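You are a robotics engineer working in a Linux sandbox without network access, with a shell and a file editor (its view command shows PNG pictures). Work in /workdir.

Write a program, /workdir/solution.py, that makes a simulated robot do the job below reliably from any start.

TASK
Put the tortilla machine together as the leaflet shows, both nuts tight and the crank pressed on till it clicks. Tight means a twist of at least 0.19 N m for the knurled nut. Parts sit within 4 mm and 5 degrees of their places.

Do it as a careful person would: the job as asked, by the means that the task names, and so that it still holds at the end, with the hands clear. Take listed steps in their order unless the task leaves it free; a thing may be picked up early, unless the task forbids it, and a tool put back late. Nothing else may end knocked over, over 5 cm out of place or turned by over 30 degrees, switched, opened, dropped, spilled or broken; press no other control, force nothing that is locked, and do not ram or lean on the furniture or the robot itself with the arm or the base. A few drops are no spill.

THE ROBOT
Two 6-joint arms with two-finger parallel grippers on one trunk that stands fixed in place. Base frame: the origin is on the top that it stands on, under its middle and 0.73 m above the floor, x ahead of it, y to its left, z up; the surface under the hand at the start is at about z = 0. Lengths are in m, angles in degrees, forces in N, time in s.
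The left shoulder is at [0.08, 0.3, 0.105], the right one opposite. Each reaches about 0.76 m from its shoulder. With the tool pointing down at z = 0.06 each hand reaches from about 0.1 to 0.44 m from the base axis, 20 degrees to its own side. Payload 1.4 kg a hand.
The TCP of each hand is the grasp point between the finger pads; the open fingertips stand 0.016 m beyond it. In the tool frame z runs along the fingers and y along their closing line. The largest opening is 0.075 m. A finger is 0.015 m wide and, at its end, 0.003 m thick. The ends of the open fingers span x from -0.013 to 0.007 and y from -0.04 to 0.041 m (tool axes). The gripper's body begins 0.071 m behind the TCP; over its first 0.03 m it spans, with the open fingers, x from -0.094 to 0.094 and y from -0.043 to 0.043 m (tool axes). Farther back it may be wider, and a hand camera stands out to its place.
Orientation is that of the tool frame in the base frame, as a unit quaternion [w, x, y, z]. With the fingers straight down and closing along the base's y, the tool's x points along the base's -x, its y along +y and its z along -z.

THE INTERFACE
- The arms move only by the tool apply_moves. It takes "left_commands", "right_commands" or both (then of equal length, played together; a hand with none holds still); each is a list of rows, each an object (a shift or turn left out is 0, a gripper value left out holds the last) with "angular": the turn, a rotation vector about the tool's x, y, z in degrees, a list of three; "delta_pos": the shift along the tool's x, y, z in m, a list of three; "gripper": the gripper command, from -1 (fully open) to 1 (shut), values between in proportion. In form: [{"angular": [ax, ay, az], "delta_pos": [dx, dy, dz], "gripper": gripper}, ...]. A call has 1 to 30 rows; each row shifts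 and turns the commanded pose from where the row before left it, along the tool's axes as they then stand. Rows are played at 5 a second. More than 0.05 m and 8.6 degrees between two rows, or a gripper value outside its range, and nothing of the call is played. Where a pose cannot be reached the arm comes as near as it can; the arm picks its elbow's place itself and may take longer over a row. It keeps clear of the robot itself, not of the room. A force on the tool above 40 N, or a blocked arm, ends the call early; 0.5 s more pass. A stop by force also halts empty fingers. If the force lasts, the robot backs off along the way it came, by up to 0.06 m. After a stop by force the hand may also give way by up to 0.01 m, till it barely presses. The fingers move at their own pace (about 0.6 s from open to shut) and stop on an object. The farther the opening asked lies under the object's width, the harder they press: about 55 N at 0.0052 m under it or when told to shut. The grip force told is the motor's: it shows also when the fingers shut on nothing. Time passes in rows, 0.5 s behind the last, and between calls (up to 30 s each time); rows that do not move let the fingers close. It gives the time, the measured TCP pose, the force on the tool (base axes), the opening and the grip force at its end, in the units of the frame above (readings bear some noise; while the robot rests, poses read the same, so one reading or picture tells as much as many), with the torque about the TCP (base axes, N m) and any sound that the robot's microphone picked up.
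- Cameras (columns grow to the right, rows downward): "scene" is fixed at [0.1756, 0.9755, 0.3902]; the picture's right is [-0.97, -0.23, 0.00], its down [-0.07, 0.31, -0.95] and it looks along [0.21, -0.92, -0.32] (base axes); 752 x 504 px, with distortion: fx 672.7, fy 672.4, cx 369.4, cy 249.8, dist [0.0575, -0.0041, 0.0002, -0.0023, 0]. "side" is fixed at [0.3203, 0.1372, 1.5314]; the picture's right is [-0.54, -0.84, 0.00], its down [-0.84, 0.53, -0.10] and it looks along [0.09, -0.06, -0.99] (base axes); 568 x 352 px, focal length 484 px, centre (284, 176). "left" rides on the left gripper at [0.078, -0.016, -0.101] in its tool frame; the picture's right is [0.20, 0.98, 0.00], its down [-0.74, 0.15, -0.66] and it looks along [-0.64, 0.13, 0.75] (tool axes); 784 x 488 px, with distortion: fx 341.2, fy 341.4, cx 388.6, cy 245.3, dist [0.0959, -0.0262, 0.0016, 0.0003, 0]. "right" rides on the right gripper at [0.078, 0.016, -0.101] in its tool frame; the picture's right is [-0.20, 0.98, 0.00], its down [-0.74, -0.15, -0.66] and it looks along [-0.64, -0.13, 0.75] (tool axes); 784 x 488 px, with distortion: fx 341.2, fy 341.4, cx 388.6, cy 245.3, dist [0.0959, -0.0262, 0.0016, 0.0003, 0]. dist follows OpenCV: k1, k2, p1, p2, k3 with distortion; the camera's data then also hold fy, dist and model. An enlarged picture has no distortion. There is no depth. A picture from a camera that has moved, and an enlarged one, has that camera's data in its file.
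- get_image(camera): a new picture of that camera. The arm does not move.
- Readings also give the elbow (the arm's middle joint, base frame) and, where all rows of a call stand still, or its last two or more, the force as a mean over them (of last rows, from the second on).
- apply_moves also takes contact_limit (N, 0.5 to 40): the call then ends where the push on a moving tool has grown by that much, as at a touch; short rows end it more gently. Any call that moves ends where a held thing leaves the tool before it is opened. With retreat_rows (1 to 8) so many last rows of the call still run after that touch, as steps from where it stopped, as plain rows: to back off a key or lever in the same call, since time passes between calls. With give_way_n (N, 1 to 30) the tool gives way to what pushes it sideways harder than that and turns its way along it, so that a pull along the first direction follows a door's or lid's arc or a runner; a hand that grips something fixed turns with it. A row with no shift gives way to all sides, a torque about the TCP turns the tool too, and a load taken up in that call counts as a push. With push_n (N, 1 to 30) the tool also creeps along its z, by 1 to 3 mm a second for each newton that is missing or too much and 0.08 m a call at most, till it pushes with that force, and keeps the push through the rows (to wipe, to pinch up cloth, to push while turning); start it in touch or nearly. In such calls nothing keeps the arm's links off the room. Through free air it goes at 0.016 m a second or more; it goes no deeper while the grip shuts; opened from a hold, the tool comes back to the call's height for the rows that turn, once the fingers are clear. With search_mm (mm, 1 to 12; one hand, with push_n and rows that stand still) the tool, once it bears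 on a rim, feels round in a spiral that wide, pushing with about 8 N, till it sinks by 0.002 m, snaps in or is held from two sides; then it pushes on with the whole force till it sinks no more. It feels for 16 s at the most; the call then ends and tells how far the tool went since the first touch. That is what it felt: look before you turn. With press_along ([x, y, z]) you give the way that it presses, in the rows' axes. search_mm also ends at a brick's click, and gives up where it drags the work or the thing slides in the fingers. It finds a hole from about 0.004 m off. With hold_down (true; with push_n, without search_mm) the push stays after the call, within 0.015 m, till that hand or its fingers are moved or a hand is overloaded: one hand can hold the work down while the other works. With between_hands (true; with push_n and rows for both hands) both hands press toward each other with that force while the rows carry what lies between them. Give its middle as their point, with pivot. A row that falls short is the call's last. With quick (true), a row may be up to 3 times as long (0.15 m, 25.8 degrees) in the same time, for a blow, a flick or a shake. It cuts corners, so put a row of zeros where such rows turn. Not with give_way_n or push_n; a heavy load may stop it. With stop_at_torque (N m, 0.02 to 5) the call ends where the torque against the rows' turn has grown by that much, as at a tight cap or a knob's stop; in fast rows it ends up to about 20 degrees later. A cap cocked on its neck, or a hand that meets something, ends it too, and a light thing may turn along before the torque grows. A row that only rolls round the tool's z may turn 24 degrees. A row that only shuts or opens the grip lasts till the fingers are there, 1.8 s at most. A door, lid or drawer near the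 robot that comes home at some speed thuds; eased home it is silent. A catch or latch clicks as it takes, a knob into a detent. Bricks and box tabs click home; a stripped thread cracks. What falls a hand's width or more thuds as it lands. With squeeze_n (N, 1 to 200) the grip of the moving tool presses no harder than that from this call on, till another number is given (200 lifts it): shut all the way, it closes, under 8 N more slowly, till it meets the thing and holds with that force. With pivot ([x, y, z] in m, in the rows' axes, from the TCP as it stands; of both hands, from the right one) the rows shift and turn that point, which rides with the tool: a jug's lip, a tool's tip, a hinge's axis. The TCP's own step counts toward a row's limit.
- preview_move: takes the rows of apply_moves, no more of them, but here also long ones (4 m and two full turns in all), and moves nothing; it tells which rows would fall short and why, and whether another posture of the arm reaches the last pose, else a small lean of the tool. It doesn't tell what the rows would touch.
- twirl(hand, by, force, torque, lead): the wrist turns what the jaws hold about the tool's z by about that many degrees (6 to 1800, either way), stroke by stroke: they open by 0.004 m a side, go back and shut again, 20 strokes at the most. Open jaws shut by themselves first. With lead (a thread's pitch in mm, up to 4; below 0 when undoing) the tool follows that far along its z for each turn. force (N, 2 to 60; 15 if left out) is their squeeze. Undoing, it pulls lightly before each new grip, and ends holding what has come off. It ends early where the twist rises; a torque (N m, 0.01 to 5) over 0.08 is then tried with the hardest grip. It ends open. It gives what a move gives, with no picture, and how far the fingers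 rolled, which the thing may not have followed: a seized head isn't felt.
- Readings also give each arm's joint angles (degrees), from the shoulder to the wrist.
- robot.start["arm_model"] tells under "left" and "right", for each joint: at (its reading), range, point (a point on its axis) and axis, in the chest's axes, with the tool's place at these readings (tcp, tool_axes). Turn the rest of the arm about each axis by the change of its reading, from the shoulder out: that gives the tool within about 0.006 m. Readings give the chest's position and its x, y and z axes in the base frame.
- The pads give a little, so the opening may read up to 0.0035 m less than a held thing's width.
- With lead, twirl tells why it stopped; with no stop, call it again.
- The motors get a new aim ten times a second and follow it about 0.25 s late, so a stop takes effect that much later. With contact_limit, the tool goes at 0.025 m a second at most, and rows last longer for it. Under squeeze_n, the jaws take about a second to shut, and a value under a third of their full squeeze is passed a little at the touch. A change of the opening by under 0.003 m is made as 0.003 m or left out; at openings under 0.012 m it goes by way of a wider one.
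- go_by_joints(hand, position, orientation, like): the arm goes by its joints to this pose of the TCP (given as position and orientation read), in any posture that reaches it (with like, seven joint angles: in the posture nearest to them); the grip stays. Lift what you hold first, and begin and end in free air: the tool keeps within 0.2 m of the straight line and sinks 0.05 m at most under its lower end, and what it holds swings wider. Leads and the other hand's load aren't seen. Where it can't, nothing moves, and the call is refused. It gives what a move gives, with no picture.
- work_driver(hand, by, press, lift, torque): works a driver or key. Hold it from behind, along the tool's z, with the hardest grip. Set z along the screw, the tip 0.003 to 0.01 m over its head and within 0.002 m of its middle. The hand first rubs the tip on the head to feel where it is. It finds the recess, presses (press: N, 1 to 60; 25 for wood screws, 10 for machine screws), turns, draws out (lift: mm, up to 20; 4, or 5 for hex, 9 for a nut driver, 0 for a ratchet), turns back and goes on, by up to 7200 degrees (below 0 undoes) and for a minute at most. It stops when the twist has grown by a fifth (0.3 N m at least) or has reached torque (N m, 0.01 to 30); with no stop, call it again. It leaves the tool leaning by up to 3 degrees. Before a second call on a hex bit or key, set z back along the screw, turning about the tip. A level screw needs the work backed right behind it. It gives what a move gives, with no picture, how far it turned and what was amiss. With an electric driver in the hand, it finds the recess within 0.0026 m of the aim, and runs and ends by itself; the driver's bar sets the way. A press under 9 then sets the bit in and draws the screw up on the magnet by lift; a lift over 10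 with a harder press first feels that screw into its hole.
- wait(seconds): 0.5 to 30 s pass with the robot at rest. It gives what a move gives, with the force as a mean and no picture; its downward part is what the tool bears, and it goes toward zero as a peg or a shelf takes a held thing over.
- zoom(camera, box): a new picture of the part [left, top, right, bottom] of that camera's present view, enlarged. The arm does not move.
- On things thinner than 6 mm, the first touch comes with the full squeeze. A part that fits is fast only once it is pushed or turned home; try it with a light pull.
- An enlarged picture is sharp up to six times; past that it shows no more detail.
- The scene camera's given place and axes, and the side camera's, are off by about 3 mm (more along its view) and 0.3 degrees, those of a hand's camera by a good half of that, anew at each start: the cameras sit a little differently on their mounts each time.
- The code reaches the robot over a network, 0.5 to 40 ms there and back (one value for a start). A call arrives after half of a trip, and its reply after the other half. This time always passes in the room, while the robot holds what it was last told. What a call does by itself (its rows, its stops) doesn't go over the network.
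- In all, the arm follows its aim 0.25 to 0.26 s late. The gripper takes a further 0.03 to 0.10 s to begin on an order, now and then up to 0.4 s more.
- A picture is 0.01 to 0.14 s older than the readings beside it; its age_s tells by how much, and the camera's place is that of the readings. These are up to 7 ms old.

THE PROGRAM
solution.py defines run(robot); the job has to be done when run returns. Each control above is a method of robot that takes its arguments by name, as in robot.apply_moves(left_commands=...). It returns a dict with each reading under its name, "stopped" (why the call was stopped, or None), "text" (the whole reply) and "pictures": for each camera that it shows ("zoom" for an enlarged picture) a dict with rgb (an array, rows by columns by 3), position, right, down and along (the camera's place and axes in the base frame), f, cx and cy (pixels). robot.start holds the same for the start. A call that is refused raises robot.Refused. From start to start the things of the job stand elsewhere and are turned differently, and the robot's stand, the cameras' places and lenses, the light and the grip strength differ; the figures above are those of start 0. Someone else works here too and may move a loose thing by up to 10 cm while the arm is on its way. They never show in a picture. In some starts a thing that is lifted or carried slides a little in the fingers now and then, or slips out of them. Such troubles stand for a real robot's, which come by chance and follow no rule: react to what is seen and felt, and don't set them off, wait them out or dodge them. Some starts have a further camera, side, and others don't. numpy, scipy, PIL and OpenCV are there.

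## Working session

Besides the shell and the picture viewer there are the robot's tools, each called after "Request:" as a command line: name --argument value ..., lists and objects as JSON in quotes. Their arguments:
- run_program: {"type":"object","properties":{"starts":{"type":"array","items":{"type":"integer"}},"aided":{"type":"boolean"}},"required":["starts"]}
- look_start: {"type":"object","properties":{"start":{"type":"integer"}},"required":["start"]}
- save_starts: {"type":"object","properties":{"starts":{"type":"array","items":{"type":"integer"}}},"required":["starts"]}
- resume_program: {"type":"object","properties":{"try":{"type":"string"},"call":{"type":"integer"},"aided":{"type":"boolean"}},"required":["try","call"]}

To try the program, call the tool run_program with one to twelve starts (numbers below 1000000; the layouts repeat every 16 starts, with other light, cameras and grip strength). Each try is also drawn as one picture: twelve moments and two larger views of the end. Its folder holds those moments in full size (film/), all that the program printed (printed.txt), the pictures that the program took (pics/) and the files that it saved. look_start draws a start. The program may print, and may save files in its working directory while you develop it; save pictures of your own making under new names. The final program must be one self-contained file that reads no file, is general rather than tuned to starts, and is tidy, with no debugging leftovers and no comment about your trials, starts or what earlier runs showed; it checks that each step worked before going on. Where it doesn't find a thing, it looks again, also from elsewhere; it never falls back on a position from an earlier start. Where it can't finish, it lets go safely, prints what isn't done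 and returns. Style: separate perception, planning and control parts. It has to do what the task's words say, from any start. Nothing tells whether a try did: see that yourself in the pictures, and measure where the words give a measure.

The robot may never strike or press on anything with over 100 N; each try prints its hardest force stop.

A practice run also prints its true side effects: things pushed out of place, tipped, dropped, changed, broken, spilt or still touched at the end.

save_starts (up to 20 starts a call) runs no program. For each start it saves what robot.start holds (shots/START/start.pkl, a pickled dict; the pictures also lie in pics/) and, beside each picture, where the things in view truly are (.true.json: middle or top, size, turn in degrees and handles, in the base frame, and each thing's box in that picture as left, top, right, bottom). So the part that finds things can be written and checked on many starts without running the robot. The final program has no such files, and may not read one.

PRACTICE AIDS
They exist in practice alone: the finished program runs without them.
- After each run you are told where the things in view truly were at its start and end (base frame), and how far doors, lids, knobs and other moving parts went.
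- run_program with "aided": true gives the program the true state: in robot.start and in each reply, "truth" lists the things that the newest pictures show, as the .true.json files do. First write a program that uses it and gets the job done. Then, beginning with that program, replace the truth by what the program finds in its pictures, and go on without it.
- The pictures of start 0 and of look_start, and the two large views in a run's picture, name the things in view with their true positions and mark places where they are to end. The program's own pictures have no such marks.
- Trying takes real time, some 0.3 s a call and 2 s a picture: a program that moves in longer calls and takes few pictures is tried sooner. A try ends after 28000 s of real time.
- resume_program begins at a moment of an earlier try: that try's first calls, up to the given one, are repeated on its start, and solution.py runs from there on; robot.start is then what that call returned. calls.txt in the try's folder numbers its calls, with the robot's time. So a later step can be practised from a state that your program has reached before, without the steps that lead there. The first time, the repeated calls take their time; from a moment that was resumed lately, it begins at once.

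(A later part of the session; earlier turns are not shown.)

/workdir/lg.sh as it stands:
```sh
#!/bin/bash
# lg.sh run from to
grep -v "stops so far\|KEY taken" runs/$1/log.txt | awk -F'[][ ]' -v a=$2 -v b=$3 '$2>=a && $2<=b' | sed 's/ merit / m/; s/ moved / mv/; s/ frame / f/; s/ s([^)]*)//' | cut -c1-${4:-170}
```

View /workdir/v/a.jpg

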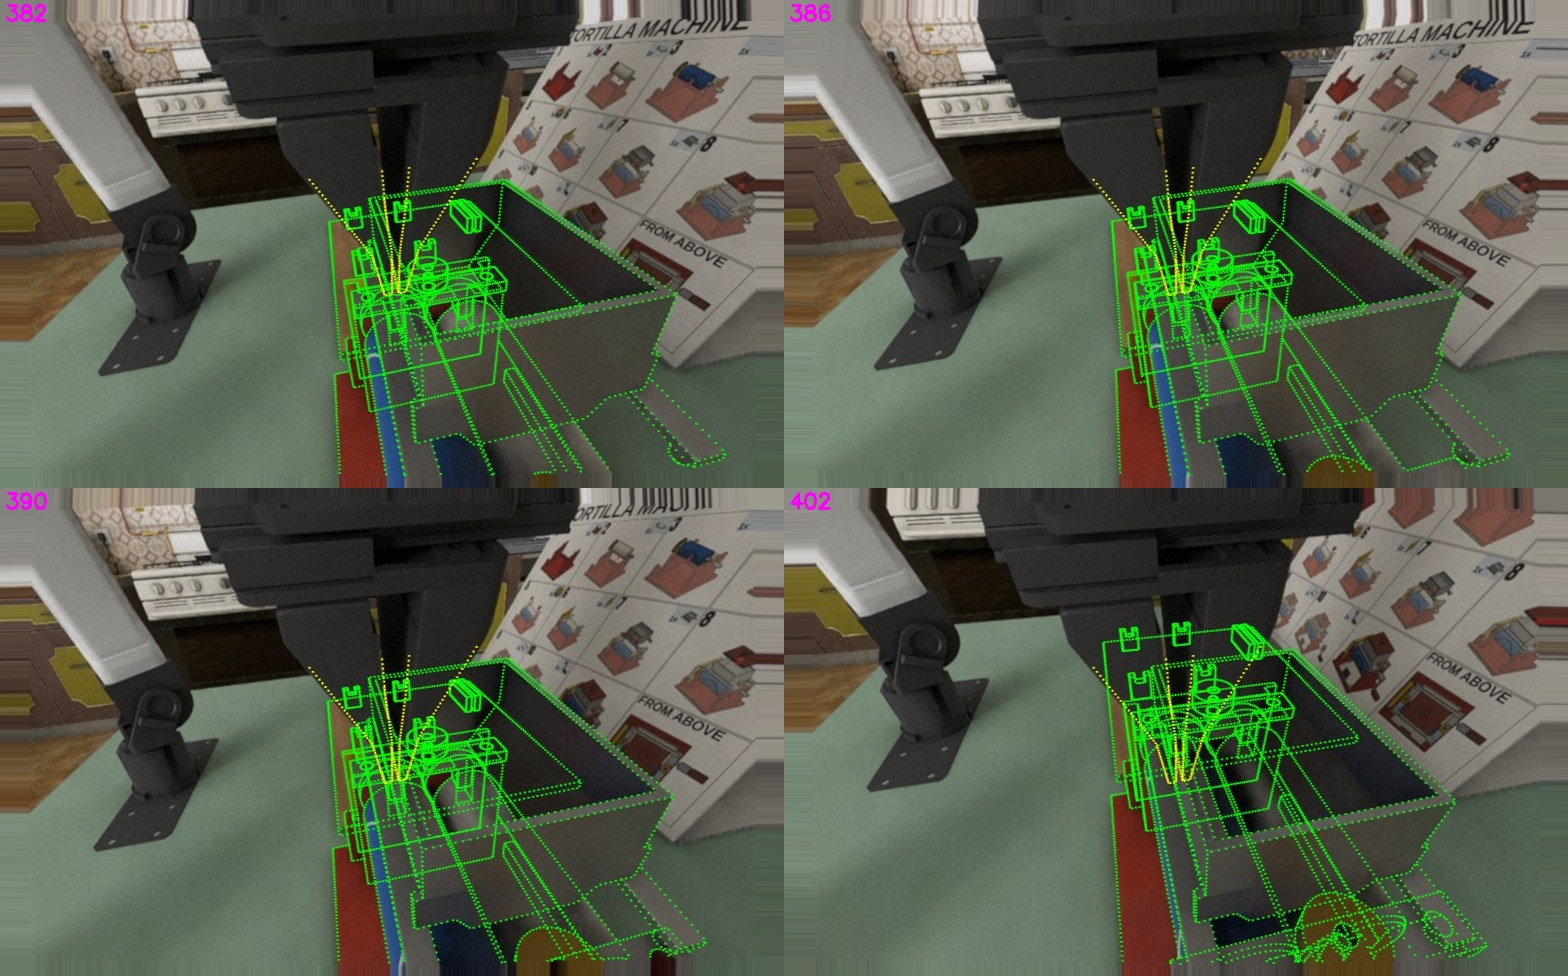

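```bash
cd /workdir; ./lg.sh 027_start46 126 142 150| grep -v checkp; ./lg.sh 027_start46 208 312 140 | grep -v checkp | cut -c1-135 | awk 'NR<=26 || /PRINT|DONE|FAIL/'; ./lg.sh 027_start46 432 525 150 | grep -v checkp
```

```text
[126 223s]  lower 9.6->-1.0: 1.3 [-0.  1.  2.]
[128 224s]  look r bearing bar m0.77  mv(-0.8 -0.0 0.5|-0.3 0.1 -0.1) at (0.6 -68.2 88.0|-0.0 0.3 -0.1) blue 0.84/654
[131 227s]  look r bearing bar m0.76  mv(0.3 -0.8 -0.1|-1.9 -0.7 0.1) at (0.8 -69.0 86.0|-1.9 -0.4 0.0) blue 0.82/629
[131 227s] DONE bearing bar (0.8 -69.0 86.0|-1.9 -0.4 0.0)
[134 235s]  look l bearing bar m0.02 NOT TAKEN mv(-0.5 -1.4 -0.0|-0.0 0.0 0.1) at (113.1 208.7 8.6|-1.3 -0.4 0.0) -
[134 235s] PRINT bearing bar: the bearing bar is not where it was
[134 235s] FAILED bearing bar 
[134 235s] search [433. 143.   8.] ['bearing bar']
[140 244s] searched; missing []
[208 374s]  look r nut m0.21 NOT TAKEN mv(0.6 -0.3 -0.1|0.0 0.0 0.1) at (4.7 -70.0 118.5|-1.5 -0.4 120.1) bear 0.82/869
[209 378s]  lookout True [30. -2. 95. 68. 75. 30.]
[210 378s]  look l nut m0.00 NOT TAKEN mv(0.0 -0.0 -0.0|-0.0 -0.0 0.0) at (4.0 -70.1 118.6|-1.3 -0.4 120.1) bear 0.69/588
[213 387s]  lookout True [30. -1. 94. 68. 75. 30.]
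[216 391s]  look r nut m0.20 NOT TAKEN mv(0.0 0.4 0.1|0.0 -0.1 0.0) at (1.6 -68.1 128.0|0.2 -0.3 119.9) bear 0.82/848
[217 393s]  lookout True [30. -2. 95. 68. 75. 30.]
[218 393s]  look l nut m0.00 NOT TAKEN mv(0.0 -0.0 -0.0|-0.0 -0.0 0.0) at (0.6 -68.6 128.2|0.4 -0.1 120.0) bear 0.70/582
[220 395s]  look l nut m0.00 NOT TAKEN mv(0.0 0.0 -0.0|-0.0 -0.0 -0.0) at (0.5 -68.6 128.2|0.4 -0.1 120.0) bear 0.85/588
[223 399s]  look r nut m0.19 NOT TAKEN mv(-0.5 -0.1 0.1|-0.0 0.1 -0.0) at (0.9 -67.3 125.9|-0.4 0.0 120.1) bear 0.82/838
[224 401s]  lookout True [30. -2. 95. 68. 75. 30.]
[225 401s]  look l nut m0.00 NOT TAKEN mv(0.0 0.0 -0.0|-0.0 -0.0 -0.0) at (-0.0 -67.6 126.0|-0.3 0.0 119.9) bear 0.82/618
[227 403s]  look l nut m0.18 NOT TAKEN mv(0.0 0.0 -0.0|-0.0 -0.0 -0.0) at (-0.0 -67.6 126.0|-0.2 0.0 120.1) bear 0.84/612
[229 405s]  lower 7.0->-1.0: 3.5 [1. 1. 3.]
[232 414s]  wiggle True
[233 415s]  lower 1.5->-1.0: -0.5 [ 2.  2. -1.]
[235 416s]  look r nut m0.21 NOT TAKEN mv(0.3 -0.1 0.2|-0.0 0.1 0.1) at (7.0 -68.7 118.6|-1.2 -0.5 119.9) bear 0.82/862
[236 418s]  lookout True [30. -2. 95. 68. 75. 30.]
[237 418s]  look l nut m0.00 NOT TAKEN mv(0.0 0.0 -0.0|-0.0 -0.0 -0.0) at (5.6 -69.0 119.0|-0.9 -0.3 119.9) bear 0.84/606
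[242 425s]  look r nut m0.18 NOT TAKEN mv(-0.4 0.2 -0.2|0.0 -0.0 -0.1) at (0.1 -68.7 125.1|0.1 0.1 120.0) bear 0.81/856
[243 427s]  lookout True [30. -2. 95. 68. 75. 30.]
[244 427s]  look l nut m0.22 NOT TAKEN mv(0.0 0.0 -0.0|-0.0 -0.0 -0.0) at (-0.9 -69.0 125.4|0.1 0.1 120.1) bear 0.82/618
[246 429s]  look l nut m0.18 NOT TAKEN mv(-0.0 0.0 -0.0|-0.0 -0.0 -0.0) at (-0.9 -69.0 125.4|0.1 0.1 120.0) bear 0.83/615
[249 433s]  look r nut m0.19 NOT TAKEN mv(0.4 -0.1 -0.2|0.0 -0.0 -0.0) at (0.4 -68.0 125.8|-0.1 0.1 119.9) bear 0.83/852
[250 435s]  lookout True [30. -2. 95. 68. 75. 30.]
[251 435s]  look l nut m0.00 NOT TAKEN mv(0.0 0.0 -0.0|-0.0 0.0 -0.0) at (-0.4 -68.2 125.7|0.0 0.1 119.8) bear 0.83/615
[253 437s]  look l nut m0.18 NOT TAKEN mv(0.0 0.0 -0.0|-0.0 0.0 -0.0) at (-0.4 -68.1 125.7|0.0 0.1 119.8) bear 0.83/606
[293 493s] PRINT nut: the nut does not go in
[293 493s] FAILED nut 
[432 873s]  look r nut m0.81  mv(-0.1 0.0 -0.0|-0.1 0.0 0.1) at (-0.2 68.5 113.7|0.1 0.1 -29.1) whit 0.91/474
[433 877s]  stroke 16 [-0.1, -2.0, -1.0] [-0.07, 0.15, 0.08] 22.1 lag (1.8 0.5 -0.6|-0.3 0.4 -0.5)
[434 882s]  stroke 19 [0.1, 0.7, 0.3] [-0.05, 0.03, -0.01] 32.3 lag (1.9 -0.7 1.1|-0.2 -0.2 0.2)
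[435 882s]  look r nut m0.82  mv(-0.0 0.0 -0.1|-0.1 -0.0 -0.0) at (-0.2 68.6 113.2|0.0 0.1 -29.1) bear 0.78/666
[436 887s] STOP apply_moves stopped in row 16 (right hand): the torque grew by the amount asked; the commanded pose is now the measured one
[436 887s] KEY stopped in row 16 (right hand) the torque grew by the amount asked; the commanded pose is now the measured one
[436 887s]  stroke 16 [1.4, 0.6, 1.9] [0.04, -0.03, -0.01] 23.1 lag (0.0 0.0 0.0|0.0 0.0 0.0)
[437 891s]  stroke 19 [1.5, 1.5, 1.4] [-0.01, 0.0, -0.01] 32.0 lag (-0.2 0.8 0.8|0.0 -0.3 -0.3)
[438 893s] STOP apply_moves stopped in row 3 (right hand): the torque grew by the amount asked; the commanded pose is now the measured one
[438 893s] KEY stopped in row 3 (right hand) the torque grew by the amount asked; the commanded pose is now the measured one
[438 893s]  stroke 16 [-0.9, 0.8, 0.2] [-0.37, 0.24, -0.11] 23.5 lag (0.0 0.0 0.0|0.0 0.0 0.0)
[441 896s]  look r bearing bar m0.80  mv(0.1 0.3 -0.0|0.1 0.0 0.3) at (0.6 68.8 86.3|-1.6 0.5 0.5) whit 0.92/407
[443 900s]  look r bearing bar m0.81  mv(-0.1 0.1 0.0|0.1 -0.0 0.0) at (0.5 68.9 86.3|-1.5 0.5 0.6) whit 0.87/448
[445 903s]  look r bearing bar m0.81  mv(-0.0 -0.0 0.0|0.1 -0.0 -0.2) at (0.5 68.9 86.3|-1.4 0.5 0.4) blue 0.66/764
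[445 903s] screwed ['(0.4 -68.2 86.2|-0.6 -0.0 0.1)', '(0.5 68.9 86.3|-1.4 0.5 0.4)']
[445 903s]  misfit 0.97
[447 905s]  look r nut m0.89  mv(0.1 -0.1 0.1|0.1 -0.0 0.2) at (-0.1 68.2 113.3|0.1 0.1 -29.0) fram 0.68/1482
[449 911s]  stroke 16 [-2.7, -0.4, -0.4] [-0.14, -0.1, -0.09] 22.1 lag (-1.5 -1.1 -0.2|0.2 -0.8 -0.3)
[450 915s]  stroke 16 [0.8, 0.4, -0.6] [0.03, -0.03, -0.01] 32.3 lag (-0.0 0.1 0.7|-0.1 -0.1 0.1)
[451 919s]  stroke 16 [-2.2, -2.3, 0.3] [0.25, -0.21, -0.04] 23.1 lag (-0.4 0.1 0.2|-0.4 -0.6 0.1)
[452 923s]  stroke 16 [0.5, 0.4, 1.1] [0.02, 0.01, 0.01] 32.0 lag (-0.5 0.7 -1.4|-0.1 -0.1 -0.0)
[453 924s] slackened
[453 924s] straighten from (0.5 68.9 86.4|-1.3 0.5 0.3) to -0.1
[456 934s]  look l bearing bar m0.68  mv(0.0 -0.0 0.1|0.0 -0.0 -0.0) at (0.5 68.9 86.5|-1.3 0.4 0.3) blue 0.79/975
[458 936s]  look l bearing bar m0.74  mv(-0.0 -0.0 0.0|0.0 -0.0 0.0) at (0.5 68.9 86.5|-1.3 0.4 0.3) blue 0.82/1099
[458 936s] approach bearing bar left c4.8 rel0.0 w18.0 (-41.5 0.0 32.0|0.0 160.0 0.0)
[460 938s]  look l bearing bar m0.79  mv(-0.0 0.0 -0.0|0.0 0.0 -0.0) at (0.5 68.9 86.5|-1.2 0.4 0.3) blue 0.81/1100
[464 946s]  fingers l 0.0 -> 17.3 F 58.0
[467 949s]  look l bearing bar m0.69  mv(0.0 0.9 0.0|0.0 -0.0 -0.3) at (0.5 68.8 86.1|0.0 -0.0 -0.3) blue 0.82/981
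[467 949s] straightened (0.5 68.8 86.1|0.0 -0.0 -0.3)
[471 963s]  look r nut m0.83  mv(-0.0 0.0 -0.0|-0.0 -0.0 -0.1) at (-0.1 68.3 114.1|0.1 0.1 -28.9) bear 0.80/668
[473 968s]  stroke 16 [-1.6, -2.0, -2.0] [-0.08, 0.11, -0.02] 23.5 lag (2.7 0.7 0.8|-0.2 0.5 0.1)
[474 973s]  stroke 19 [-0.1, 2.3, 0.3] [-0.04, 0.02, -0.03] 31.6 lag (1.2 -0.0 -0.8|0.2 0.1 0.2)
[475 973s]  look r nut m0.80  mv(-0.0 0.0 0.0|0.0 -0.0 -0.1) at (-0.1 68.3 113.6|0.1 0.0 -29.0) bear 0.81/621
[476 978s] STOP apply_moves stopped in row 15 (right hand): the torque grew by the amount asked; the commanded pose is now the measured one
[476 978s] KEY stopped in row 15 (right hand) the torque grew by the amount asked; the commanded pose is now the measured one
[476 978s]  stroke 16 [0.2, 1.5, 1.6] [0.06, -0.08, -0.13] 22.1 lag (0.0 0.0 0.0|0.0 0.0 0.0)
[477 982s]  stroke 16 [-0.8, -0.4, -0.5] [-0.03, 0.02, -0.06] 32.0 lag (1.2 0.3 -0.8|0.1 -0.2 -0.3)
[478 984s] STOP apply_moves stopped in row 3 (right hand): the torque grew by the amount asked; the commanded pose is now the measured one
[478 984s] KEY stopped in row 3 (right hand) the torque grew by the amount asked; the commanded pose is now the measured one
[478 984s]  stroke 16 [-1.5, -1.1, -0.5] [-0.2, 0.09, -0.14] 23.8 lag (0.0 0.0 0.0|0.0 0.0 0.0)
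[481 987s]  look r bearing bar m0.80  mv(0.0 0.2 0.0|0.1 0.0 0.1) at (0.5 69.5 86.2|-0.0 0.1 0.5) whit 0.90/375
[483 990s]  look r bearing bar m0.80  mv(-0.0 -0.0 -0.0|0.0 -0.0 -0.1) at (0.5 69.5 86.2|-0.0 0.0 0.4) whit 0.90/436
[485 994s]  look r bearing bar m0.84  mv(-0.0 -0.1 0.1|0.0 -0.0 0.1) at (0.5 69.4 86.3|0.0 0.0 0.5) fram 0.71/1425
[485 994s] screwed ['(0.4 -68.2 86.2|-0.4 0.0 0.0)', '(0.5 69.4 86.3|0.0 0.0 0.5)']
[485 994s]  misfit 0.88
[487 996s]  look r nut m0.87  mv(0.0 -0.1 0.1|0.0 0.0 -0.2) at (-0.1 68.2 113.3|0.2 0.1 -29.1) fram 0.67/1482
[489 1002s]  stroke 16 [2.9, 3.4, 2.0] [0.06, -0.08, 0.01] 22.1 lag (-1.0 -2.0 -0.5|0.7 -0.6 -0.2)
[490 1006s]  stroke 16 [0.8, 0.7, -0.4] [0.02, 0.0, 0.04] 32.3 lag (0.8 0.6 -2.1|-0.2 -0.0 0.2)
[491 1010s]  stroke 16 [-2.3, -1.6, 1.5] [0.04, -0.05, -0.1] 23.5 lag (-0.0 -0.4 -2.5|0.5 -0.8 0.2)
[492 1014s]  stroke 16 [4.9, 5.3, 2.9] [-0.02, 0.01, 0.0] 32.3 lag (1.3 -0.7 -0.3|-0.1 -0.0 -0.1)
[493 1016s] slackened
[493 1016s] straighten from (0.5 69.3 86.4|0.0 0.0 0.4) to -0.1
[496 1025s]  look l bearing bar m0.74  mv(-0.0 0.0 0.0|0.0 0.0 0.0) at (0.5 69.3 86.4|0.0 0.1 0.4) blue 0.77/984
[498 1027s]  look l bearing bar m0.79  mv(-0.0 -0.0 0.0|-0.0 0.0 0.0) at (0.5 69.3 86.4|0.0 0.1 0.5) blue 0.79/1112
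[498 1027s] approach bearing bar left c4.9 rel0.0 w18.0 (-41.5 0.0 32.0|0.0 160.0 0.0)
[500 1029s]  look l bearing bar m0.76  mv(-0.0 -0.0 0.0|-0.0 0.0 -0.0) at (0.5 69.3 86.4|0.0 0.1 0.4) blue 0.81/1186
[504 1037s]  fingers l 0.0 -> 17.0 F 57.9
[507 1040s]  look l bearing bar m0.69  mv(-0.0 0.4 0.0|0.0 -0.0 -0.4) at (0.5 68.5 86.1|0.0 -0.0 -0.4) blue 0.78/923
[507 1040s] straightened (0.5 68.5 86.1|0.0 -0.0 -0.4)
[511 1054s]  look r nut m0.85  mv(0.0 0.0 -0.0|-0.0 -0.0 0.0) at (-0.1 68.2 114.1|0.1 0.1 -28.8) bear 0.81/657
[513 1060s]  stroke 16 [-4.2, -6.2, -4.1] [0.18, -0.01, 0.1] 22.4 lag (4.3 1.0 0.1|0.0 1.2 -0.1)
[514 1065s]  stroke 19 [0.7, 1.3, -0.3] [-0.02, 0.01, -0.01] 32.3 lag (1.6 -1.1 -0.6|0.0 -0.2 0.5)
[515 1065s]  look r nut m0.82  mv(-0.0 0.0 0.1|0.0 -0.0 -0.0) at (-0.1 68.2 113.7|0.1 0.0 -28.9) whit 0.89/507
[516 1070s] STOP apply_moves stopped in row 16 (right hand): the torque grew by the amount asked; the commanded pose is now the measured one
[516 1070s] KEY stopped in row 16 (right hand) the torque grew by the amount asked; the commanded pose is now the measured one
[516 1070s]  stroke 16 [0.0, -0.7, -0.7] [0.13, -0.07, 0.06] 22.8 lag (0.0 0.0 0.0|0.0 0.0 0.0)
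[517 1075s]  stroke 19 [0.9, 0.3, 0.5] [-0.02, 0.02, -0.02] 32.0 lag (-0.0 -0.3 0.0|-0.1 -0.0 0.2)
[518 1076s] STOP apply_moves stopped in row 3 (right hand): the torque grew by the amount asked; the commanded pose is now the measured one
[518 1076s] KEY stopped in row 3 (right hand) the torque grew by the amount asked; the commanded pose is now the measured one
[518 1076s]  stroke 16 [-2.2, -2.3, 0.0] [-0.24, 0.17, -0.22] 23.5 lag (0.0 0.0 0.0|0.0 0.0 0.0)
[521 1079s]  look r bearing bar m0.81  mv(-0.0 -0.1 0.0|0.1 0.0 0.0) at (0.4 69.7 86.2|0.2 0.1 0.8) whit 0.90/386
[523 1083s]  look r bearing bar m0.79  mv(0.1 0.0 0.0|0.0 -0.0 0.0) at (0.5 69.7 86.2|0.2 0.1 0.8) blue 0.89/437
[525 1087s]  look r bearing bar m0.85  mv(-0.0 -0.2 0.1|0.0 -0.0 0.1) at (0.5 69.5 86.3|0.2 0.0 0.9) fram 0.68/1433
[525 1087s] screwed ['(0.4 -68.2 86.2|-0.3 0.1 0.0)', '(0.5 69.5 86.3|0.2 0.0 0.9)']
[525 1087s]  misfit 1.16
[525 1087s] DONE nut (-0.1 68.2 113.3|0.1 0.1 -28.8)
[525 1087s] approach: no grasp
[525 1087s] PRINT gear guard: the gear guard cannot be gripped where it lies
[525 1087s] FAILED gear guard 
[525 1087s] approach: no grasp
[525 1087s] PRINT gear guard: the gear guard cannot be gripped where it lies
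[525 1087s] FAILED gear guard 
[525 1087s] approach: no grasp
[525 1087s] PRINT gear guard: the gear guard cannot be gripped where it lies
[525 1087s] FAILED gear guard 
[525 1087s] approach: no grasp
[525 1087s] PRINT gear guard: the gear guard cannot be gripped where it lies
[525 1087s] FAILED gear guard 
[525 1087s] approach: no grasp
[525 1087s] PRINT gear guard: the gear guard cannot be gripped where it lies
[525 1087s] FAILED gear guard 
[525 1087s] approach: no grasp
[525 1087s] PRINT gear guard: the gear guard cannot be gripped where it lies
[525 1087s] FAILED gear guard 
```

```bash
cd /workdir && ls && wc -l src/*.py
```

```text
__pycache__
build.py
crop.py
devrun.py
devtools.py
dl.py
dv.py
e1.py
e2.py
e3.py
e4.py
e5.py
e6.py
e7.py
kin0.py
lg.sh
lib0.py
m_frame.py
m_grip.py
m_p1.py
m_p2.py
m_p3.py
m_roll.py
meas.py
mont.py
ovs.py
p1.py
p2.py
p3.py
pics
replay.py
runs
sheet.py
shots
sol_020.py
sol_023.py
sol_built_027.py
sol_full.py
solution.py
src
src_025
start0
sub.py
t1.py
t10.py
t11.py
t12.py
t13.py
t14.py
t15.py
t16.py
t17.py
t18.py
t19.py
t2.py
t20.py
t21.py
t22.py
t23.py
t24.py
t25.py
t26.py
t27.py
t28.py
t29.py
t3.py
t30.py
t31.py
t32.py
t33.py
t34.py
t35.py
t36.py
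t37.py
t38.py
t39.py
t4.py
t40.py
t41.py
t42.py
t43.py
t5.py
t6.py
t7.py
t8.py
t9.py
tab.py
truth.py
v
   230 src/a_geom.py
   168 src/b_models.py
    96 src/c_kin.py
   307 src/d_vision.py
   173 src/e_world.py
   294 src/f_sight.py
   468 src/g_plan.py
   129 src/h_control.py
   612 src/i_job.py
  2477 total
```

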